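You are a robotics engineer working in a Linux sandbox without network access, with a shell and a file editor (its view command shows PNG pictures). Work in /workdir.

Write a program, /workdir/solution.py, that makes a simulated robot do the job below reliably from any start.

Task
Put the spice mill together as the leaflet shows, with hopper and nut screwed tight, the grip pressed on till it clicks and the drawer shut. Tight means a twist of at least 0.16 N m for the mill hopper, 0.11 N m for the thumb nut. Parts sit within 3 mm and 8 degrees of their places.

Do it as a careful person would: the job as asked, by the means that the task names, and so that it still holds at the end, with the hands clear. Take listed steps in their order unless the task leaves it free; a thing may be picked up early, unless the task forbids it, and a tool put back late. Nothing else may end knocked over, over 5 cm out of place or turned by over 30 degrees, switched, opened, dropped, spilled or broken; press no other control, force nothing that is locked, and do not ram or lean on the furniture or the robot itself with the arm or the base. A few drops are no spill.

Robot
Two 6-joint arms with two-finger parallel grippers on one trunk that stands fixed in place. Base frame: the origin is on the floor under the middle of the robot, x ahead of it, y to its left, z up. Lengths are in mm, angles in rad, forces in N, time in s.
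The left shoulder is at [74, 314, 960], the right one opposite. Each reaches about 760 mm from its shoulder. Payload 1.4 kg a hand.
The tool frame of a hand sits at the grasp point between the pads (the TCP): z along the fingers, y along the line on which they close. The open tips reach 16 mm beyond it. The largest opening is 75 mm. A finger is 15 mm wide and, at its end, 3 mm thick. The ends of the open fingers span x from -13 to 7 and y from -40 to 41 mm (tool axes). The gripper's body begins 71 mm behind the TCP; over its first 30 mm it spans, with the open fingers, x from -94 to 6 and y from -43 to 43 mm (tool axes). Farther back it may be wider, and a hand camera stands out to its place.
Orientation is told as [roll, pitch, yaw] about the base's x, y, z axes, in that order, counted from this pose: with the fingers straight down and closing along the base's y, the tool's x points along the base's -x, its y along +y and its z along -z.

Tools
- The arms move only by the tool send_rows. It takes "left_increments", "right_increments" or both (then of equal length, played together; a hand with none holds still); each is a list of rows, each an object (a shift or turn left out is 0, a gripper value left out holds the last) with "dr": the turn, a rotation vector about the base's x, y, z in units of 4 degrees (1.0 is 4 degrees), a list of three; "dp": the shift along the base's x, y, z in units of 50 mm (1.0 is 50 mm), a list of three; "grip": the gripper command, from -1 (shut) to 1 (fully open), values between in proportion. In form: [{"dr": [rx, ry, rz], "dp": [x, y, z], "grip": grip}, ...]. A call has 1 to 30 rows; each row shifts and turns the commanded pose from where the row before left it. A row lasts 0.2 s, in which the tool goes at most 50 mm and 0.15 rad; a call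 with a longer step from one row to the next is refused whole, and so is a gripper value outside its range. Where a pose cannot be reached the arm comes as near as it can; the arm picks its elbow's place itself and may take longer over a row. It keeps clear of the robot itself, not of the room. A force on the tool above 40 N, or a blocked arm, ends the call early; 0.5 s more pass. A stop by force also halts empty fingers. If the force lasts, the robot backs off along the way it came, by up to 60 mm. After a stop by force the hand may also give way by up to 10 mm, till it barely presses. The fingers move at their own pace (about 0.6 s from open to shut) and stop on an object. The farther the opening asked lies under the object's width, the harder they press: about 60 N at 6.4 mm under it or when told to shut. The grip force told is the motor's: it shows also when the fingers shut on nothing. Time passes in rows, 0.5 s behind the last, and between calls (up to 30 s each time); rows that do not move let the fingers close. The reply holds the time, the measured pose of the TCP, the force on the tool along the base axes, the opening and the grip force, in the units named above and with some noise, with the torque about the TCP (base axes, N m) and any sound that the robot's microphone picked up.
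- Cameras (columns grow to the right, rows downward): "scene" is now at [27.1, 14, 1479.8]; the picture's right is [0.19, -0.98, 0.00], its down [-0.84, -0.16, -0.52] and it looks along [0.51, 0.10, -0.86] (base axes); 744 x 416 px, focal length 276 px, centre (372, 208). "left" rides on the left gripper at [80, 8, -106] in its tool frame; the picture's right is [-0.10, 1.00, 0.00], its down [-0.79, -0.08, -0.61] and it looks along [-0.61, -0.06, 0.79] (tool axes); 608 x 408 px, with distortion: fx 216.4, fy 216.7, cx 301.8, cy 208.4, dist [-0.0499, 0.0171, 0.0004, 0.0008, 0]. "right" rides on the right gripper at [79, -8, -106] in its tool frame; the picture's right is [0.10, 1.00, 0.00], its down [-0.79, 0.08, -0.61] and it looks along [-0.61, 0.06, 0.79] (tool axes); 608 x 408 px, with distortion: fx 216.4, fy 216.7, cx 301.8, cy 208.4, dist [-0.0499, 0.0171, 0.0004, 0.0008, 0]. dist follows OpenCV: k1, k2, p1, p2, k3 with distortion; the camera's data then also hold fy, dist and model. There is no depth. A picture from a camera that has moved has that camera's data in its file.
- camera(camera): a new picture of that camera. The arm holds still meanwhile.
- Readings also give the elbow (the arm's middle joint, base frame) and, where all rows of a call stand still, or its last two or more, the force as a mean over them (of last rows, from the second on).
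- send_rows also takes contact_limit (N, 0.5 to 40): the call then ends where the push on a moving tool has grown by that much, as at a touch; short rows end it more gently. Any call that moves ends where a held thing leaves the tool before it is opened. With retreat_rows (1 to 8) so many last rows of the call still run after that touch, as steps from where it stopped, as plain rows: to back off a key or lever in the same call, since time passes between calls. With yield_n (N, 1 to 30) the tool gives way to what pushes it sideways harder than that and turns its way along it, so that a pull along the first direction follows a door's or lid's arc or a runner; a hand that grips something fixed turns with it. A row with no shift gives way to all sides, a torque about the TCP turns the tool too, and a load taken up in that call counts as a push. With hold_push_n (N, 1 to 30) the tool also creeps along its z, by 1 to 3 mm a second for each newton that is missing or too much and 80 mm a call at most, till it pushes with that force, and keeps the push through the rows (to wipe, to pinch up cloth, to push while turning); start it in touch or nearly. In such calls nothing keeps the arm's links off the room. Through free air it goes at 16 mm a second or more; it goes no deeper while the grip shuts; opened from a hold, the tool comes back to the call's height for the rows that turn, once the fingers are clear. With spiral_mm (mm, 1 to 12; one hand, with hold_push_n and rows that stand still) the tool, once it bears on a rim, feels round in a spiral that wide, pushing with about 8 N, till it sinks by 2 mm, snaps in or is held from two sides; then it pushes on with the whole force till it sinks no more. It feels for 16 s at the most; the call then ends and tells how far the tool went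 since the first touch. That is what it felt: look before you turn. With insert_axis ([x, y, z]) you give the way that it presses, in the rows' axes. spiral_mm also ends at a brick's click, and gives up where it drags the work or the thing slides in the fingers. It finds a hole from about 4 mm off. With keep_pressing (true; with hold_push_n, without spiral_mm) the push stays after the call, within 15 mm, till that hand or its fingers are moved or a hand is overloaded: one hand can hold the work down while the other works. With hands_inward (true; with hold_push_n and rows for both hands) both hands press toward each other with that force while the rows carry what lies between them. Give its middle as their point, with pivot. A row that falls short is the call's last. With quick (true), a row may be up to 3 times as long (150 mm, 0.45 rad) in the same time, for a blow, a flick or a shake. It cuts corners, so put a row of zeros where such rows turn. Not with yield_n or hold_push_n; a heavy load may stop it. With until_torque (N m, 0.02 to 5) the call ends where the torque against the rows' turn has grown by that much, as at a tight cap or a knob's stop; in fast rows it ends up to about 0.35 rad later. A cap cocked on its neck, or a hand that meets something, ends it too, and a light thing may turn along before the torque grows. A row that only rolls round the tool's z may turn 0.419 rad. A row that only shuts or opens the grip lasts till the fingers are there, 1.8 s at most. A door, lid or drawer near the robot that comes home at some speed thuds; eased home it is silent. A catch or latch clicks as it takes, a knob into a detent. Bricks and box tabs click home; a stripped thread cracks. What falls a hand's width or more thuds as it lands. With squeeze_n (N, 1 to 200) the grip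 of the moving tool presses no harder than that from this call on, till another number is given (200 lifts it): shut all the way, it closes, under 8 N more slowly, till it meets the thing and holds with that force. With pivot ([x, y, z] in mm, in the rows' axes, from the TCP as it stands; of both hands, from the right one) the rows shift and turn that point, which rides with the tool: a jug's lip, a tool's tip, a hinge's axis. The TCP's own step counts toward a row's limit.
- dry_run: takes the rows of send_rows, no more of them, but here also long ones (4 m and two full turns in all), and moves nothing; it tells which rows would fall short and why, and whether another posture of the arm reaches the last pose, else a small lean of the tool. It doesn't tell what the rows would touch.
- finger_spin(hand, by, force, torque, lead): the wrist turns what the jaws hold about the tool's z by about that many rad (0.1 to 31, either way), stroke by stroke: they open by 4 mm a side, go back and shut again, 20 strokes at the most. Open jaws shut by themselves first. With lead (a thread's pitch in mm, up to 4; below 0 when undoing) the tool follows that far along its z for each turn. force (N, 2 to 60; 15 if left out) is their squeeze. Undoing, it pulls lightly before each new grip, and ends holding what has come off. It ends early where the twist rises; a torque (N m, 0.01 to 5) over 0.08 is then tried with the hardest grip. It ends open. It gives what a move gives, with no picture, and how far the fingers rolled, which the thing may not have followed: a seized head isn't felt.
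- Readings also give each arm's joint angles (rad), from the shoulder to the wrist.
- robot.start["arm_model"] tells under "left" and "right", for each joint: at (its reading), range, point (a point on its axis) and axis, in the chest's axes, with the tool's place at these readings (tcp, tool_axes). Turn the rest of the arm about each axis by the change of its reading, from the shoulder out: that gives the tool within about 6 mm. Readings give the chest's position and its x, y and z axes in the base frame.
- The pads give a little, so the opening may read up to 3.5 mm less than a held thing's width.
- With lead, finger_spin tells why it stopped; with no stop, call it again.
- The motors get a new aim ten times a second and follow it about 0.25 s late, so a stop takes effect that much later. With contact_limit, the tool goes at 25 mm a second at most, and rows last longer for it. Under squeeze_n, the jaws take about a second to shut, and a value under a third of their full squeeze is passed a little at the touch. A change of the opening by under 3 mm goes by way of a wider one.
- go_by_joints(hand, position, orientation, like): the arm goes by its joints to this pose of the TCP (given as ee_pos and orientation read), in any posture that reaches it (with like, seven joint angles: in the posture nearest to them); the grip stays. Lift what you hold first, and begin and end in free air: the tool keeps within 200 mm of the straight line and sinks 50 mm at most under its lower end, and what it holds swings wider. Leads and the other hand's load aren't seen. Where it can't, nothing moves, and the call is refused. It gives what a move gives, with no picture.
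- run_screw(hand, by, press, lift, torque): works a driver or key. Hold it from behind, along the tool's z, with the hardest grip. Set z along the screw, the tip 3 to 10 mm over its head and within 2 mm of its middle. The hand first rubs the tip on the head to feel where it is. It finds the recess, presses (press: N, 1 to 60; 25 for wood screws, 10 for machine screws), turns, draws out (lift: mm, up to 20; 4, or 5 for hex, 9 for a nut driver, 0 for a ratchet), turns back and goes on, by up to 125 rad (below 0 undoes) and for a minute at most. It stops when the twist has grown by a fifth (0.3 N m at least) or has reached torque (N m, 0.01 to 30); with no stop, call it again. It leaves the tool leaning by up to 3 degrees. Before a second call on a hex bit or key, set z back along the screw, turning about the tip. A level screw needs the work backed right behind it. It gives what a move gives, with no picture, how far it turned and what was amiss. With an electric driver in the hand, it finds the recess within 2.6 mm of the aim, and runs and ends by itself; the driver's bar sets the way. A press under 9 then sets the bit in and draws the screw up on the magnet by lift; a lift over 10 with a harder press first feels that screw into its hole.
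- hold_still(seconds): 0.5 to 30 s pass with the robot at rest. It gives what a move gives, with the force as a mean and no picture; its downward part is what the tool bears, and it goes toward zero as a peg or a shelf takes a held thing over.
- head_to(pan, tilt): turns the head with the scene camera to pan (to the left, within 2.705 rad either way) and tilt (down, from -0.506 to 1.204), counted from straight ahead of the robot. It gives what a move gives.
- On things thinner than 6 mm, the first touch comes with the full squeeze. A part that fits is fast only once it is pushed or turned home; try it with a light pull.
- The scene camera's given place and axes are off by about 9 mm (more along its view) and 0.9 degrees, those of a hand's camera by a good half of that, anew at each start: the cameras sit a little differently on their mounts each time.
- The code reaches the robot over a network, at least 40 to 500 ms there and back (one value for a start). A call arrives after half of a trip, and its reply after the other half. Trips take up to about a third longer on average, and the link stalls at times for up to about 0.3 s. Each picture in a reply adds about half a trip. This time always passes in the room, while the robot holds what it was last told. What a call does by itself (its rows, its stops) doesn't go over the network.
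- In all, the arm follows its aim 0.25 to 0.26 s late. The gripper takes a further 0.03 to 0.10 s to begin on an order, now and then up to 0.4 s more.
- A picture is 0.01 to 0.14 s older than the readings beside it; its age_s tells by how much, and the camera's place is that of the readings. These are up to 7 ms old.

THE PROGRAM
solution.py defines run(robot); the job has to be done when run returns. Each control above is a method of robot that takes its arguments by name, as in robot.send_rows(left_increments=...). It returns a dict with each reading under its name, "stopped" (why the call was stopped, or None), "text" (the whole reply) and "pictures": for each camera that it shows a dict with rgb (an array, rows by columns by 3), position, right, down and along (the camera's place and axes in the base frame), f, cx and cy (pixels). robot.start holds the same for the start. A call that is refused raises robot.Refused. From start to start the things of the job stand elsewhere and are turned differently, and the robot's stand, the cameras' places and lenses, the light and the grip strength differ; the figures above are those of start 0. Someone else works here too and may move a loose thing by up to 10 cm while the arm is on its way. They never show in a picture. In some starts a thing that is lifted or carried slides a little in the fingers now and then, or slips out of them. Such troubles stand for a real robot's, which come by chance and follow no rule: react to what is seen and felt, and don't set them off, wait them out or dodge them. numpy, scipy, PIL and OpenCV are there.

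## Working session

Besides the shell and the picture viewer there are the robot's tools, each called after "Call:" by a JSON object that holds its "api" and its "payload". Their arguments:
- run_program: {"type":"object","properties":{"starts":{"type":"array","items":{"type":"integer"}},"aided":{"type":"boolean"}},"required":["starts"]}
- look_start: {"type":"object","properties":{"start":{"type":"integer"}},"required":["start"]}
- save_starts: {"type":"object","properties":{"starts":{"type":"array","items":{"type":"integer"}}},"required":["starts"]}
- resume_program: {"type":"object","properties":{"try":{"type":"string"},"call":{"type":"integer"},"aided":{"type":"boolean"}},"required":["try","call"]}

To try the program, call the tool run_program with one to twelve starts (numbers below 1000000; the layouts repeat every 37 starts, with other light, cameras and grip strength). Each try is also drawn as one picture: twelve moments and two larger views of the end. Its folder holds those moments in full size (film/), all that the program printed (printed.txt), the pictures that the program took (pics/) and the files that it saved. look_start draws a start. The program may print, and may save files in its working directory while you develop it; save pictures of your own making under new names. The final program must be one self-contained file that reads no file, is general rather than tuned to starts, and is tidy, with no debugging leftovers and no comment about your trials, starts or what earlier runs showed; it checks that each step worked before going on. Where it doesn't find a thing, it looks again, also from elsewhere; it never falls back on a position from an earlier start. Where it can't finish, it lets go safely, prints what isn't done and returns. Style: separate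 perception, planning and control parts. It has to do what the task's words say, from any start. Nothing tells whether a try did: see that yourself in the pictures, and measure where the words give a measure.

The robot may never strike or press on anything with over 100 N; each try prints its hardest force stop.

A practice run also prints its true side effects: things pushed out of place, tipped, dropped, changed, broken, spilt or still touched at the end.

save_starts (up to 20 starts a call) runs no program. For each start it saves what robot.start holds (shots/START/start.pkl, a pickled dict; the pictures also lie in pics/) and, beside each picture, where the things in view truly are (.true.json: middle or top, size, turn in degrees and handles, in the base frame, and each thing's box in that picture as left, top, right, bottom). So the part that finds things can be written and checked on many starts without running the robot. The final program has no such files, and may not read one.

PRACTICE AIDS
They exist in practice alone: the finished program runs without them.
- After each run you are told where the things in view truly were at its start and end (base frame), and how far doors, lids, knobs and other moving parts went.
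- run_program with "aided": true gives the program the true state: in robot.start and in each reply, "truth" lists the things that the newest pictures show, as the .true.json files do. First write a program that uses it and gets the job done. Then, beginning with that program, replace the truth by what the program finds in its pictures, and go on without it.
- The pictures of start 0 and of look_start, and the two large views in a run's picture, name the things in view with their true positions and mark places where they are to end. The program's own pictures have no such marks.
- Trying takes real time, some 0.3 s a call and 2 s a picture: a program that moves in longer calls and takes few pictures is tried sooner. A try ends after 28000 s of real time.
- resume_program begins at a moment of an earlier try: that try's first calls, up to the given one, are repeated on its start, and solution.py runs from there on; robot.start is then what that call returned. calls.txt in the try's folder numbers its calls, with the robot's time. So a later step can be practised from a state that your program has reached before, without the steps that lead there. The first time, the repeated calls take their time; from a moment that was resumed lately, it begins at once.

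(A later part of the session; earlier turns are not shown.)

```bash
cd /workdir && wc -l src/*.py && cat src/p1_math.py src/p2_models.py
```

```text
   301 src/p1_math.py
   241 src/p2_models.py
   506 src/p3_perception.py
   412 src/p4_planning.py
   282 src/p5_control.py
   772 src/p6_job.py
  2514 total
"""Assembles the spice mill in the order of its leaflet.

Lengths are in mm, angles in rad, poses are 4 x 4 matrices.  The file has these parts:
geometry, models, perception, planning, control and the job itself.
"""
import copy
import functools
import itertools
from dataclasses import dataclass

import cv2
import numpy as np
from scipy import ndimage
from scipy.spatial import ConvexHull
from scipy.spatial.distance import cdist
from scipy.spatial.transform import Rotation
import sys; sys.path.insert(0, "/workdir/dev"); import spy; spy.G = globals()  #dev

# ======================================================================================
# Geometry
# ======================================================================================

X, Y, Z = np.eye(3)
norm = np.linalg.norm


def unit(v):
    v = np.asarray(v, float)
    return v / np.maximum(norm(v, axis=-1, keepdims=True), 1e-12)


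def rot(vector):
    """Rotation matrix of a rotation vector."""
    return cv2.Rodrigues(np.array(vector, float))[0]


def rotvec(matrix):
    return Rotation.from_matrix(matrix[:3, :3]).as_rotvec()


def about(axis, angles):
    """Rotation matrices about the x, y or z axis (0, 1 or 2), one for each angle."""
    i, j = (axis + 1) % 3, (axis + 2) % 3
    out = np.zeros(np.shape(angles) + (3, 3))
    out[..., axis, axis] = 1
    out[..., i, i] = out[..., j, j] = np.cos(angles)
    out[..., j, i] = np.sin(angles)
    out[..., i, j] = -out[..., j, i]
    return out


def pose(position=(0, 0, 0), rotation=np.eye(3)):
    out = np.zeros(np.broadcast_shapes(np.shape(position)[:-1], rotation.shape[:-2]) + (4, 4))
    out[..., :3, :3], out[..., :3, 3], out[..., 3, 3] = rotation, position, 1
    return out


def spun(angles):
    return pose(rotation=about(2, angles))


def inv(frame):
    return pose(-frame[:3, :3].T @ frame[:3, 3], frame[:3, :3].T)


def apply(frame, points):
    """Points taken out of a frame, or out of each of a stack of frames."""
    origin = frame[:3, 3] if frame.ndim == 2 else frame[..., None, :3, 3]
    return np.asarray(points, float) @ frame[..., :3, :3].swapaxes(-1, -2) + origin


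def shifted(frame, shift):
    return pose(frame[..., :3, 3] + shift, frame[..., :3, :3])


def turned(frame, vector, centre):
    """The frame turned by a rotation vector about a point."""
    turn = rot(vector)
    return pose(centre + turn @ (frame[:3, 3] - centre), turn @ frame[:3, :3])


def stepped(frame, step, centre):
    """The frame after a step: a shift and a turn about a point, as six numbers."""
    return shifted(turned(frame, step[3:], centre), step[:3])


def step_between(a, b, centre):
    """The step that takes frame a to frame b."""
    motion = b @ inv(a)
    return np.r_[apply(motion, centre) - centre, rotvec(motion)]


def aligned(frame, goal):
    """The frame moved onto the goal's origin and z axis with the least turn."""
    return pose(goal[:3, 3], rot(swing(frame[:3, 2], goal[:3, 2])) @ frame[:3, :3])


def revolved(frame, angles, centre):
    """The frame turned by each angle about the upright line through a point."""
    return pose(centre) @ spun(angles) @ shifted(frame, -centre)


def swing(a, b):
    """The shortest rotation vector that takes direction a to direction b."""
    axis = np.cross(a, b)
    if norm(axis) < 1e-9 and np.dot(a, b) < 0:
        return np.pi * unit(np.cross(a, X if abs(a[0]) < 0.9 else Y))
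    return unit(axis) * np.arctan2(norm(axis), np.dot(a, b))


def angle_between(a, b):
    return np.arctan2(norm(np.cross(a, b)), np.dot(a, b))


def heading(v):
    return np.arctan2(v[1], v[0])


def level(angle):
    """The horizontal unit vector with that heading."""
    return np.array([np.cos(angle), np.sin(angle), 0.0])


def wrap(angle, period=2 * np.pi):
    return (angle + period / 2) % period - period / 2


class Hull:
    """A convex solid, given by its corners."""

    def __init__(self, corners, material):
        self.corners, self.material = np.array(corners, float), material
        hull = ConvexHull(self.corners)
        self.planes = np.unique(hull.equations.round(6), axis=0)
        self.creases = []
        for i, others in enumerate(hull.neighbors):
            for j in others[others > i]:
                normals = hull.equations[[i, j], :3]
                if normals[0] @ normals[1] < 0.9999:
                    a, b = self.corners[np.intersect1d(hull.simplices[i], hull.simplices[j])]
                    self.creases.append((a, b, unit(normals.sum(0))))

    def placed(self, frame):
        return Hull(apply(frame, self.corners), self.material)

    def cast(self, eye, rays):
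        """Distance and surface normal where each ray meets the solid."""
        slope = rays @ self.planes[:, :3].T
        slope[slope == 0] = 1e-12
        t = -(self.planes[:, :3] @ eye + self.planes[:, 3]) / slope
        entries = np.where(slope < 0, t, -np.inf)
        near, far = entries.max(1), np.where(slope > 0, t, np.inf).min(1)
        return np.where((near < far) & (near > 0), near, np.inf), self.planes[entries.argmax(1), :3]

    def distance(self, points):
        return (points @ self.planes[:, :3].T + self.planes[:, 3]).max(1)

    def edges(self, eye, spacing):
        """Points on the edges, with their tangents and outward directions."""
        return [line_samples(a, b, out, spacing) for a, b, out in self.creases]


class Lathe:
    """A solid of revolution; its profile runs counter-clockwise through (radius, height)."""

    def __init__(self, profile, material, place=None):
        self.profile, self.material = np.array(profile, float), material
        self.place = np.eye(4) if place is None else place
        a, b = self.profile, np.roll(self.profile, -1, 0)
        normals = unit((b - a)[:, ::-1] * [1, -1])
        before = np.roll(normals, 1, 0)
        self.rings = [(p, unit(n + m), n, m) for p, n, m in zip(a, normals, before) if p[0] > 0]
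        real = a[:, 0] + b[:, 0] > 0
        self.a, self.b, self.normals = a[real], b[real], normals[real]
        around = np.array([level(t) for t in np.arange(16) * np.pi / 8])
        self.corners = apply(self.place, np.vstack([r * around + z * Z for r, z in a]))

    def placed(self, frame):
        return Lathe(self.profile, self.material, frame @ self.place)

    def cast(self, eye, rays):
        eye, rays = apply(inv(self.place), eye), rays @ self.place[:3, :3]
        (r0, z0), (r1, z1) = self.a.T, self.b.T
        flat = z0 == z1
        taper = (r1 - r0) / np.where(flat, 1, z1 - z0)
        radius, rise = r0 + taper * (eye[2] - z0), rays[:, 2:]
        across, toward = 1 - rise ** 2, rays[:, :2] @ eye[:2, None]
        qa, qb = across - (taper * rise) ** 2, toward - radius * taper * rise
        with np.errstate(all="ignore"):
            root = np.sqrt(qb ** 2 - qa * (eye[:2] @ eye[:2] - radius ** 2))
            t = np.stack([(-qb - root) / qa, (-qb + root) / qa])
            height = eye[2] + t * rise
            t = np.where((height - z0) * (height - z1) < 0, t, np.inf)
            t = np.where(t > 0, t, np.inf).min(0)
            plane = (z0[flat] - eye[2]) / rise
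            reach = eye[:2] @ eye[:2] + plane * (2 * toward + plane * across)
            on_ring = (reach - r0[flat] ** 2) * (reach - r1[flat] ** 2) < 0
            t[:, flat] = np.where(on_ring & (plane > 0), plane, np.inf)
        near, normal = t.min(1), self.normals[t.argmin(1)]
        radial = unit(eye[:2] + rays[:, :2] * np.minimum(near, 1e6)[:, None])
        return near, np.c_[radial * normal[:, :1], normal[:, 1]] @ self.place[:3, :3].T

    def distance(self, points):
        points = apply(inv(self.place), points)
        flat = np.c_[np.hypot(points[:, 0], points[:, 1]), points[:, 2]][:, None] - self.a
        along = self.b - self.a
        share = np.clip((flat * along).sum(2) / (along ** 2).sum(1), 0, 1)
        gaps = norm(flat - share[..., None] * along, axis=2).min(1)
        with np.errstate(all="ignore"):
            crossing = flat[..., 1] / along[:, 1]
            crossed = (crossing >= 0) & (crossing < 1) & (crossing * along[:, 0] > flat[..., 0])
        return np.where(crossed.sum(1) % 2, -gaps, gaps)

    def edges(self, eye, spacing):
        eye, found = apply(inv(self.place), eye), []
        for (r, z), out, _, _ in self.rings:
            count = max(10, int(2 * np.pi * r / spacing))
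            t = (np.arange(count) + 0.5) * 2 * np.pi / count
            radial = np.c_[np.cos(t), np.sin(t), 0 * t]
            found.append((r * radial + z * Z, np.cross(Z, radial), out[0] * radial + out[1] * Z))
        for a, b, n in zip(self.a, self.b, self.normals):
            cosine = (n @ a - n[1] * eye[2]) / (n[0] * norm(eye[:2]) + 1e-9)
            if n[0] > 0.05 and abs(cosine) < 1:
                for side in (-1, 1):
                    radial = level(heading(eye) + side * np.arccos(cosine))
                    found.append(line_samples(a[0] * radial + a[1] * Z, b[0] * radial + b[1] * Z,
                                              n[0] * radial + n[1] * Z, spacing))
        turn = self.place[:3, :3].T
        return [(apply(self.place, p), t @ turn, n @ turn) for p, t, n in found]


def line_samples(a, b, outward, spacing):
    count = int(norm(b - a) / spacing + 0.5)
    steps = (np.arange(count)[:, None] + 0.5) / max(count, 1)
    return a + steps * (b - a), np.tile(unit(b - a), (count, 1)), np.tile(outward, (count, 1))


def box(xs, ys, zs, material):
    return Hull(list(itertools.product(xs, ys, zs)), material)


class Shape:
    """A rigid thing made of solids."""

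    def __init__(self, *solids):
        self.solids = solids
        self.balls = []
        for solid in solids:
            middle = (solid.corners.min(0) + solid.corners.max(0)) / 2
            self.balls.append((middle, 1.02 * norm(solid.corners - middle, axis=1).max()))
        self.corners = np.vstack([solid.corners for solid in solids])
        self.low, self.high = self.corners.min(0), self.corners.max(0)
        self.middle = (self.low + self.high) / 2
        self.radius = norm(self.corners - self.middle, axis=1).max()
        bulk = np.bincount([solid.material for solid in solids],
                           [np.ptp(solid.corners, axis=0).prod() for solid in solids])
        self.materials, self.colour = np.flatnonzero(bulk), bulk.argmax()

    def distance(self, points, within):
        """How far the points lie outside; exact only where that is less than `within`."""
        out = np.full(len(points), np.inf)
        within = np.broadcast_to(within, out.shape)

        def close_to(corners, among):
            for axis in (2, 1, 0):
                values, margin = points[among, axis], within[among]
                among = among[(values > corners[:, axis].min() - margin)
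                              & (values < corners[:, axis].max() + margin)]
            return among

        around = close_to(self.corners, np.arange(len(points)))
        for solid in self.solids if len(around) else ():
            near = close_to(solid.corners, around)
            out[near] = np.minimum(out[near], solid.distance(points[near]))
        return out

    @functools.cache
    def skin(self, spacing):
        """Points spread over the edges of the solids, about one to a cube of this size."""
        points = np.vstack([edge[0] for solid in self.solids
                            for edge in solid.edges(1e4 * X, spacing / 2)] + [self.corners])
        points = points[np.argsort(-norm(points - self.middle, axis=1))]
        return points[np.unique((points / spacing).round(), axis=0, return_index=True)[1]]


def cast(things, rays):
    """Shoots rays from the origin at (shape, pose) pairs: distance, normal, material, thing."""
    depth, normals = np.full(len(rays), np.inf), np.zeros((len(rays), 3))
    material, owner = np.zeros(len(rays), int), np.full(len(rays), -1)
    for index, (shape, frame) in enumerate(things):
        eye, local = inv(frame)[:3, 3], rays @ frame[:3, :3]
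        for solid, (middle, radius) in zip(shape.solids, shape.balls):
            to_ball = middle - eye
            near = np.flatnonzero(to_ball @ to_ball - (local @ to_ball) ** 2 < radius ** 2)
            if len(near):
                t, normal = solid.cast(eye, local[near])
                hit = t < depth[near]
                near = near[hit]
                depth[near], normals[near] = t[hit], normal[hit] @ frame[:3, :3].T
                material[near], owner[near] = solid.material, index
    return depth, normals, material, owner


# ======================================================================================
# Models of the things and of the robot
# ======================================================================================

TABLE_TOP, BOARD_TOP = 740.0, 752.0
UNKNOWN, CREAM, SLATE, BLACK, REDWOOD, BEECH, BRASS, RED, IRON, STEEL = range(10)

BOARD = Shape(box((-170, 170), (-320, 320), (-0.1, 0), CREAM))
FURNITURE = Shape(box((-170, 170), (-320, 320), (-40, 0), CREAM),
                  box((-900, 900), (-1500, 1500), (-300, -12), SLATE))
BLOCK = Shape(box((-22.2, 22.2), (-22.2, 22.2), (0, 14), BEECH))
BLOCK_ON_BOARD = pose([90, 160, 0])
LEAFLET = Shape(Hull([[x + 0.25 * z, y, z] for x in (200, 400) for y in (-250, 250)
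                      for z in (-12, 280)], UNKNOWN))

# The case stands on its origin, under the mill's axis; the drawer goes in along its y.
CASE = Shape(box((-69.6, 69.6), (-74.6, 64.6), (0.8, 12.1), BLACK),
             box((-52, -29.4), (-52, 52), (12.1, 66.5), REDWOOD),
             box((29.4, 52), (-52, 52), (12.1, 66.5), REDWOOD),
             box((-29.4, 29.4), (-52, 52), (52, 66.5), REDWOOD),
             box((-29.4, 29.4), (39, 52), (12.1, 52), REDWOOD),
             box((-58, 58), (-58, 58), (66.5, 76.2), REDWOOD),
             Lathe([(3.4, 76.2), (24.75, 76.2), (24.75, 88), (21.75, 88), (21.75, 76.5),
                    (3.4, 76.5)], BLACK))
DRAWER = Shape(box((-28.2, -24.2), (0, 88), (0, 38.5), BEECH),
               box((24.2, 28.2), (0, 88), (0, 38.5), BEECH),
               box((-24.2, 24.2), (0, 4), (0, 38.5), BEECH),
               box((-24.2, 24.2), (84, 88), (0, 38.5), BEECH),
               box((-24.2, 24.2), (4, 84), (0, 4), BEECH),
               box((-29, 29), (-8, 0), (0, 44), REDWOOD),
               Lathe([(0, 0), (4, 0), (4, 8), (9, 11), (9, 17), (6, 21), (0, 21)], BRASS,
                     pose([0, -8, 22.6], about(0, np.pi / 2))))
RING = Shape(Lathe([(14.2, 0), (21, 0), (21, 24), (17.4, 24)], IRON))
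SPINDLE = Shape(Lathe([(0, 0), (3, 0), (3, 8), (14, 8), (14, 11.8), (7.1, 27.7), (5.08, 27.7),
                       (5.08, 88.3), (3.7, 88.3), (3.7, 102), (2.9, 102), (2.9, 113), (0, 113)],
                      STEEL))
HOPPER = Shape(Lathe([(25, 0), (29, 0), (29, 50), (26, 50), (26, 31), (18, 25), (18, 11.5),
                      (25, 11.5)], BRASS))
COVER = Shape(Lathe([(5.5, 0), (25, 0), (25, 4), (29, 4), (29, 7.7), (10.65, 10.2), (10.65, 21),
                     (5.5, 21)], BLACK))
COLLAR = Shape(Lathe([(5.45, 0), (14.7, 0), (14.7, 10.8), (5.45, 10.8)], RED))
CRANK_REACH = 70.0
CRANK = Shape(Lathe([(4, 0), (11, 0), (11, 14), (4, 14)], BLACK),
              box((9, 62), (-5.6, 5.6), (0.8, 9.3), BLACK),
              Lathe([(0, 0.3), (10, 0.3), (10, 10.2), (0, 10.2)], BLACK, pose(CRANK_REACH * X)),
              Lathe([(0, 10.2), (3.9, 10.2), (3.9, 27.5), (0, 27.5)], STEEL, pose(CRANK_REACH * X)))
NUT = Shape(Lathe([(3.5, 0), (11.6, 0), (11.6, 13), (8.9, 18), (0, 21), (0, 10), (3.5, 10)], BRASS))
GRIP = Shape(Lathe([(4, 0), (8.9, 0), (8.9, 20), (14, 24), (14, 34), (8.3, 39), (0, 39), (0, 18),
                    (4, 18)], BEECH))


@dataclass(eq=False)
class Hold:
    """A way to pinch a part: the point between the pads, and how far beyond the TCP it lies."""
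    point: tuple
    width: float
    depth: float
    spins: tuple = (0.0,)
    cost: float = 0.0


@dataclass(eq=False)
class Thread:
    """A right-hand thread, the twist (N m) that it is tightened to, and in what steps (rad)."""
    length: float
    lead: float
    twist: float
    step: float

    @property
    def angle(self):
        return 2 * np.pi * self.length / self.lead


@dataclass(eq=False)
class Part:
    """A loose part.  `seat` is its place in the case's frame, and from `entry` above that on it
    is guided.  `rolls` are the turns about its x in which it can also lie."""
    name: str
    shape: Shape
    seat: np.ndarray
    entry: float
    holds: tuple
    rolls: tuple
    is_round: bool = True
    thread: Thread = None


ALONG, ACROSS = (0.0, np.pi), (np.pi / 2, -np.pi / 2)
SIDE, HEAD = np.pi / 2, np.pi
drawer = Part("drawer", DRAWER, pose([0, -52, 12.3]), 80,
              (Hold((0, 10, 26), 56.4, 6, ACROSS), Hold((0, 28, 26), 56.4, 6, ACROSS, 0.3),
               Hold((0, 48, 26), 56.4, 6, ACROSS, 0.4), Hold((0, 72, 26), 56.4, 6, ACROSS, 1.0),
               Hold((0, -2, 38), 12, 11, ALONG, 2.0), Hold((0, 86, 30), 4, 8, ALONG, 2.5)),
              (SIDE, -SIDE, HEAD), False)
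ring = Part("ring burr", RING, pose(76.3 * Z), 12,
            (Hold((0, 0, 20), 42, 11), Hold((0, 0, 12), 42, 10, cost=0.8)), (SIDE, HEAD))
spindle = Part("spindle", SPINDLE, pose(68.3 * Z), 32,
               (Hold((0, 0, 70), 10.2, 4), Hold((0, 0, 50), 10.2, 10, cost=0.8)), (1.68,))
hopper = Part("hopper", HOPPER, pose(77 * Z), 104, (Hold((0, 0, 38), 58, 4),), (SIDE, HEAD),
              thread=Thread(5, 2.5, 0.36, 0.028))
cover = Part("cover", COVER, pose(122.5 * Z), 59,
             (Hold((0, 0, 18), 21.3, 11), Hold((0, 0, 6.5), 58, 11, cost=2.0)), (2.5,))
collar = Part("collar", COLLAR, pose(143.3 * Z), 38, (Hold((0, 0, 8), 29.4, 11),), (SIDE,))
crank = Part("crank", CRANK, pose(156.3 * Z), 25,
             (Hold((24, 0, 8), 11.2, 11, ALONG), Hold((42, 0, 8), 11.2, 11, ALONG, 0.4),
              Hold((0, 0, 9), 22, 11, tuple(np.radians([-140, -40, 40, 140])), 0.6),
              Hold((CRANK_REACH, 0, 20), 7.8, 11, ACROSS, 1.8)),
             (-2.2, 2.2), False)
nut = Part("thumb nut", NUT, pose(170 * Z), 12, (Hold((0, 0, 10), 23.2, 11),), (SIDE, HEAD),
           thread=Thread(6, 1.0, 0.23, 0.07))
grip = Part("grip", GRIP, pose([CRANK_REACH, 0, 164]), 20, (Hold((0, 0, 29), 28, 7),), (1.36, HEAD))
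KNOB = tuple(Hold((0, -22, 22.6), 18, 11, tuple(np.add(ACROSS, skew)), 2 * abs(skew))
             for skew in (0, -0.3, 0.3))
PARTS = (drawer, ring, spindle, hopper, cover, collar, crank, nut, grip)

# A finger's outline at five heights: z, x of its front, x of its back, inner face, thickness.
FINGER = [(16, 5.7, -4.3, 0, 3), (6, 5.7, -13.5, -0.2, 4.55), (-16, 7.9, -32.3, 0.8, 7.4),
          (-44, 6.3, -58.2, 2.7, 21.1), (-60, 6, -94, 2.7, 24)]
# Balls (x, y, z, radius) that cover one finger, from its inner face, and the rest of the hand.
FINGER_BALLS = np.array([
    (-2.5, 1.5, 14, 2), (4, 1.5, 14, 2), (-11, 2, 6, 2.5), (-4, 2, 6, 2.5), (3.5, 2, 6, 2.5),
    (-20, 3, -5, 3), (-8, 3, -5, 3), (4, 3, -5, 3), (-29, 4, -16, 4), (-12, 4, -16, 4),
    (4, 4, -16, 4), (-41, 6, -30, 5), (-20, 7, -30, 6), (0, 8, -30, 7), (-54, 7, -44, 6),
    (-28, 10, -44, 9), (-4, 12, -44, 11), (-86, 6, -60, 10), (-60, 10, -60, 12),
    (-32, 12, -60, 14), (-8, 14, -60, 14)])
HAND_BALLS = np.array(
    [(x, y, -92, 23) for x in (-72, -44, -16) for y in (-22, 22)]
    + [(-44, 0, -125, 42), (-44, 0, -166, 42), (25, 0, -125, 18), (55, 0, -128, 18)]
    + [(x, y, z, 16) for x, z in ((79, -121), (94, -109)) for y in (-15, 15)])


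@functools.cache
def fingers(gap, levels=4, spare=0):
    """Both fingers in the tool frame, optionally grown by a spare margin."""
    solids = []
    for side in (-1, 1):
        outlines = [[(x, side * (gap / 2 + y), z + spare)
                     for x, y in ((front + spare, inner - spare), (back - spare, inner - spare),
                                  (front + spare, thick + spare), (back - spare, 3 + spare))]
                    for z, front, back, inner, thick in FINGER[:levels]]
        solids += [Hull(a + b, BLACK) for a, b in zip(outlines, outlines[1:])]
    return Shape(*solids)


@functools.cache
def hand_shape(gap):
    """All that the hand may hide from its own camera."""
    return Shape(*fingers(gap, 5, 0.7).solids, box((-96, 8), (-55, 55), (-170, -58), BLACK))


def hand_balls(gap):
    finger = FINGER_BALLS + [0, gap / 2, 0, 0]
    return np.vstack([finger, finger * [1, -1, 1, 1], HAND_BALLS])


DOWN = np.diag([-1.0, 1, -1])
SHOULDER, UPPER_ARM, FOREARM, WRIST_LINK = 20.0, 264.0, np.array([245.0, 0, 60]), 74.0
WRIST_TO_TCP = np.array([44, 0, 166.27])
JOINT_LOW = np.array([-2.5, -1.536, 0.5, -1.536, -1.536, -2.059])
JOINT_HIGH = np.array([2.5, 2.059, 3.054, 1.536, 1.536, 2.059])
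JOINT_LEVERS = np.array([450, 450, 350, 240, 170, 100])


def tool(position, yaw=0.0, pitch=0.0, roll=0.0):
    """Tool poses; with pitch the fingers lean from straight down toward the heading yaw."""
    return pose(position, about(2, yaw) @ about(1, -np.asarray(pitch)) @ about(0, roll) @ DOWN)


class Kinematics:
    """One arm as it is read, and the errors by which it truly lies elsewhere."""

    # Spread of the errors: six joint offsets, the shoulder's sag, and a shift of the whole arm.
    SPREAD = np.array([0.012, 0.012, 0.015, 0.04, 0.035, 0.045, 0.007, 8, 8, 8])

    def __init__(self, given_base, given_mount):
        self.given_base, self.given_mount = given_base, given_mount
        self.mount, self.errors = given_mount, np.zeros(len(self.SPREAD))

    @property
    def base(self):
        return self.given_base + self.errors[7:]

    def chain(self, q):
        """Tool poses and the places of elbow and wrist motor, for stacks of joint angles."""
        pan, shoulder, elbow, bend, tilt, roll = np.moveaxis(q, -1, 0)
        plane = about(2, pan)
        at_elbow = self.base + plane @ X * SHOULDER + plane @ about(1, shoulder) @ Z * UPPER_ARM
        at_motor = at_elbow + plane @ about(1, shoulder + elbow - np.pi / 2) @ FOREARM
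        link = plane @ about(1, shoulder + elbow + bend - np.pi)
        rotation = link @ about(0, tilt) @ about(2, roll) @ DOWN
        position = at_motor - link @ Z * WRIST_LINK + rotation @ WRIST_TO_TCP
        return pose(position, rotation), at_elbow, at_motor

    def forward(self, q):
        return self.chain(q)[0]

    def inverse(self, frames):
        """Joint angles for stacks of tool poses; NaN where the arm is too short."""
        rotation = frames[..., :3, :3]
        wrist = frames[..., :3, 3] - rotation @ WRIST_TO_TCP - self.base
        pan = np.arctan2(wrist[..., 1], wrist[..., 0])
        rest = about(2, -pan) @ rotation @ DOWN
        lean = np.arctan2(rest[..., 0, 2], rest[..., 2, 2])
        tilt = -np.arcsin(np.clip(rest[..., 1, 2], -1, 1))
        roll = np.arctan2(rest[..., 1, 0], rest[..., 1, 1])
        out = np.hypot(wrist[..., 0], wrist[..., 1]) + WRIST_LINK * np.sin(lean) - SHOULDER
        up = wrist[..., 2] + WRIST_LINK * np.cos(lean)
        fore = norm(FOREARM)
        with np.errstate(invalid="ignore"):
            fold = np.arccos((out ** 2 + up ** 2 - UPPER_ARM ** 2 - fore ** 2) / (2 * UPPER_ARM * fore))
        shoulder = np.arctan2(out, up) - np.arctan2(fore * np.sin(fold), UPPER_ARM + fore * np.cos(fold))
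        elbow = fold + np.arctan2(FOREARM[2], FOREARM[0])
        return np.stack([pan, shoulder, elbow, lean + np.pi - shoulder - elbow, tilt, roll], -1)

    def deviation(self, q):
        return self.errors[:6] + self.errors[6] * np.sin(q[..., 1:2]) * np.eye(6)[1]

    def true_pose(self, read):
        q = self.inverse(shifted(read, self.errors[7:]))
        return self.forward(q + self.deviation(q))

    def aim_for(self, true):
        """The pose to command so that the tool truly comes to this one."""
        q = self.inverse(true)
        return shifted(self.forward(q - self.deviation(q)), -self.errors[7:])

    def slack(self, q):
        """How far true joint angles are from the nearest limit; negative beyond it."""
        read = q - self.deviation(q)
        slack = np.minimum(np.minimum(read - JOINT_LOW, JOINT_HIGH - read).min(-1), q[..., 2] - 0.45)
        return np.nan_to_num(slack, nan=-1.0)

    def balls(self, q, gap):
        """Centres and radii of the balls that cover hand and forearm."""
        frames, elbow, motor = self.chain(q)
        hand = hand_balls(gap)
        arm = np.stack([elbow + share * (motor - elbow) for share in (0, 0.3, 0.55, 0.8, 1)], -2)
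        return np.concatenate([apply(frames, hand[:, :3]), arm], -2), np.r_[hand[:, 3], [48] * 5]
```

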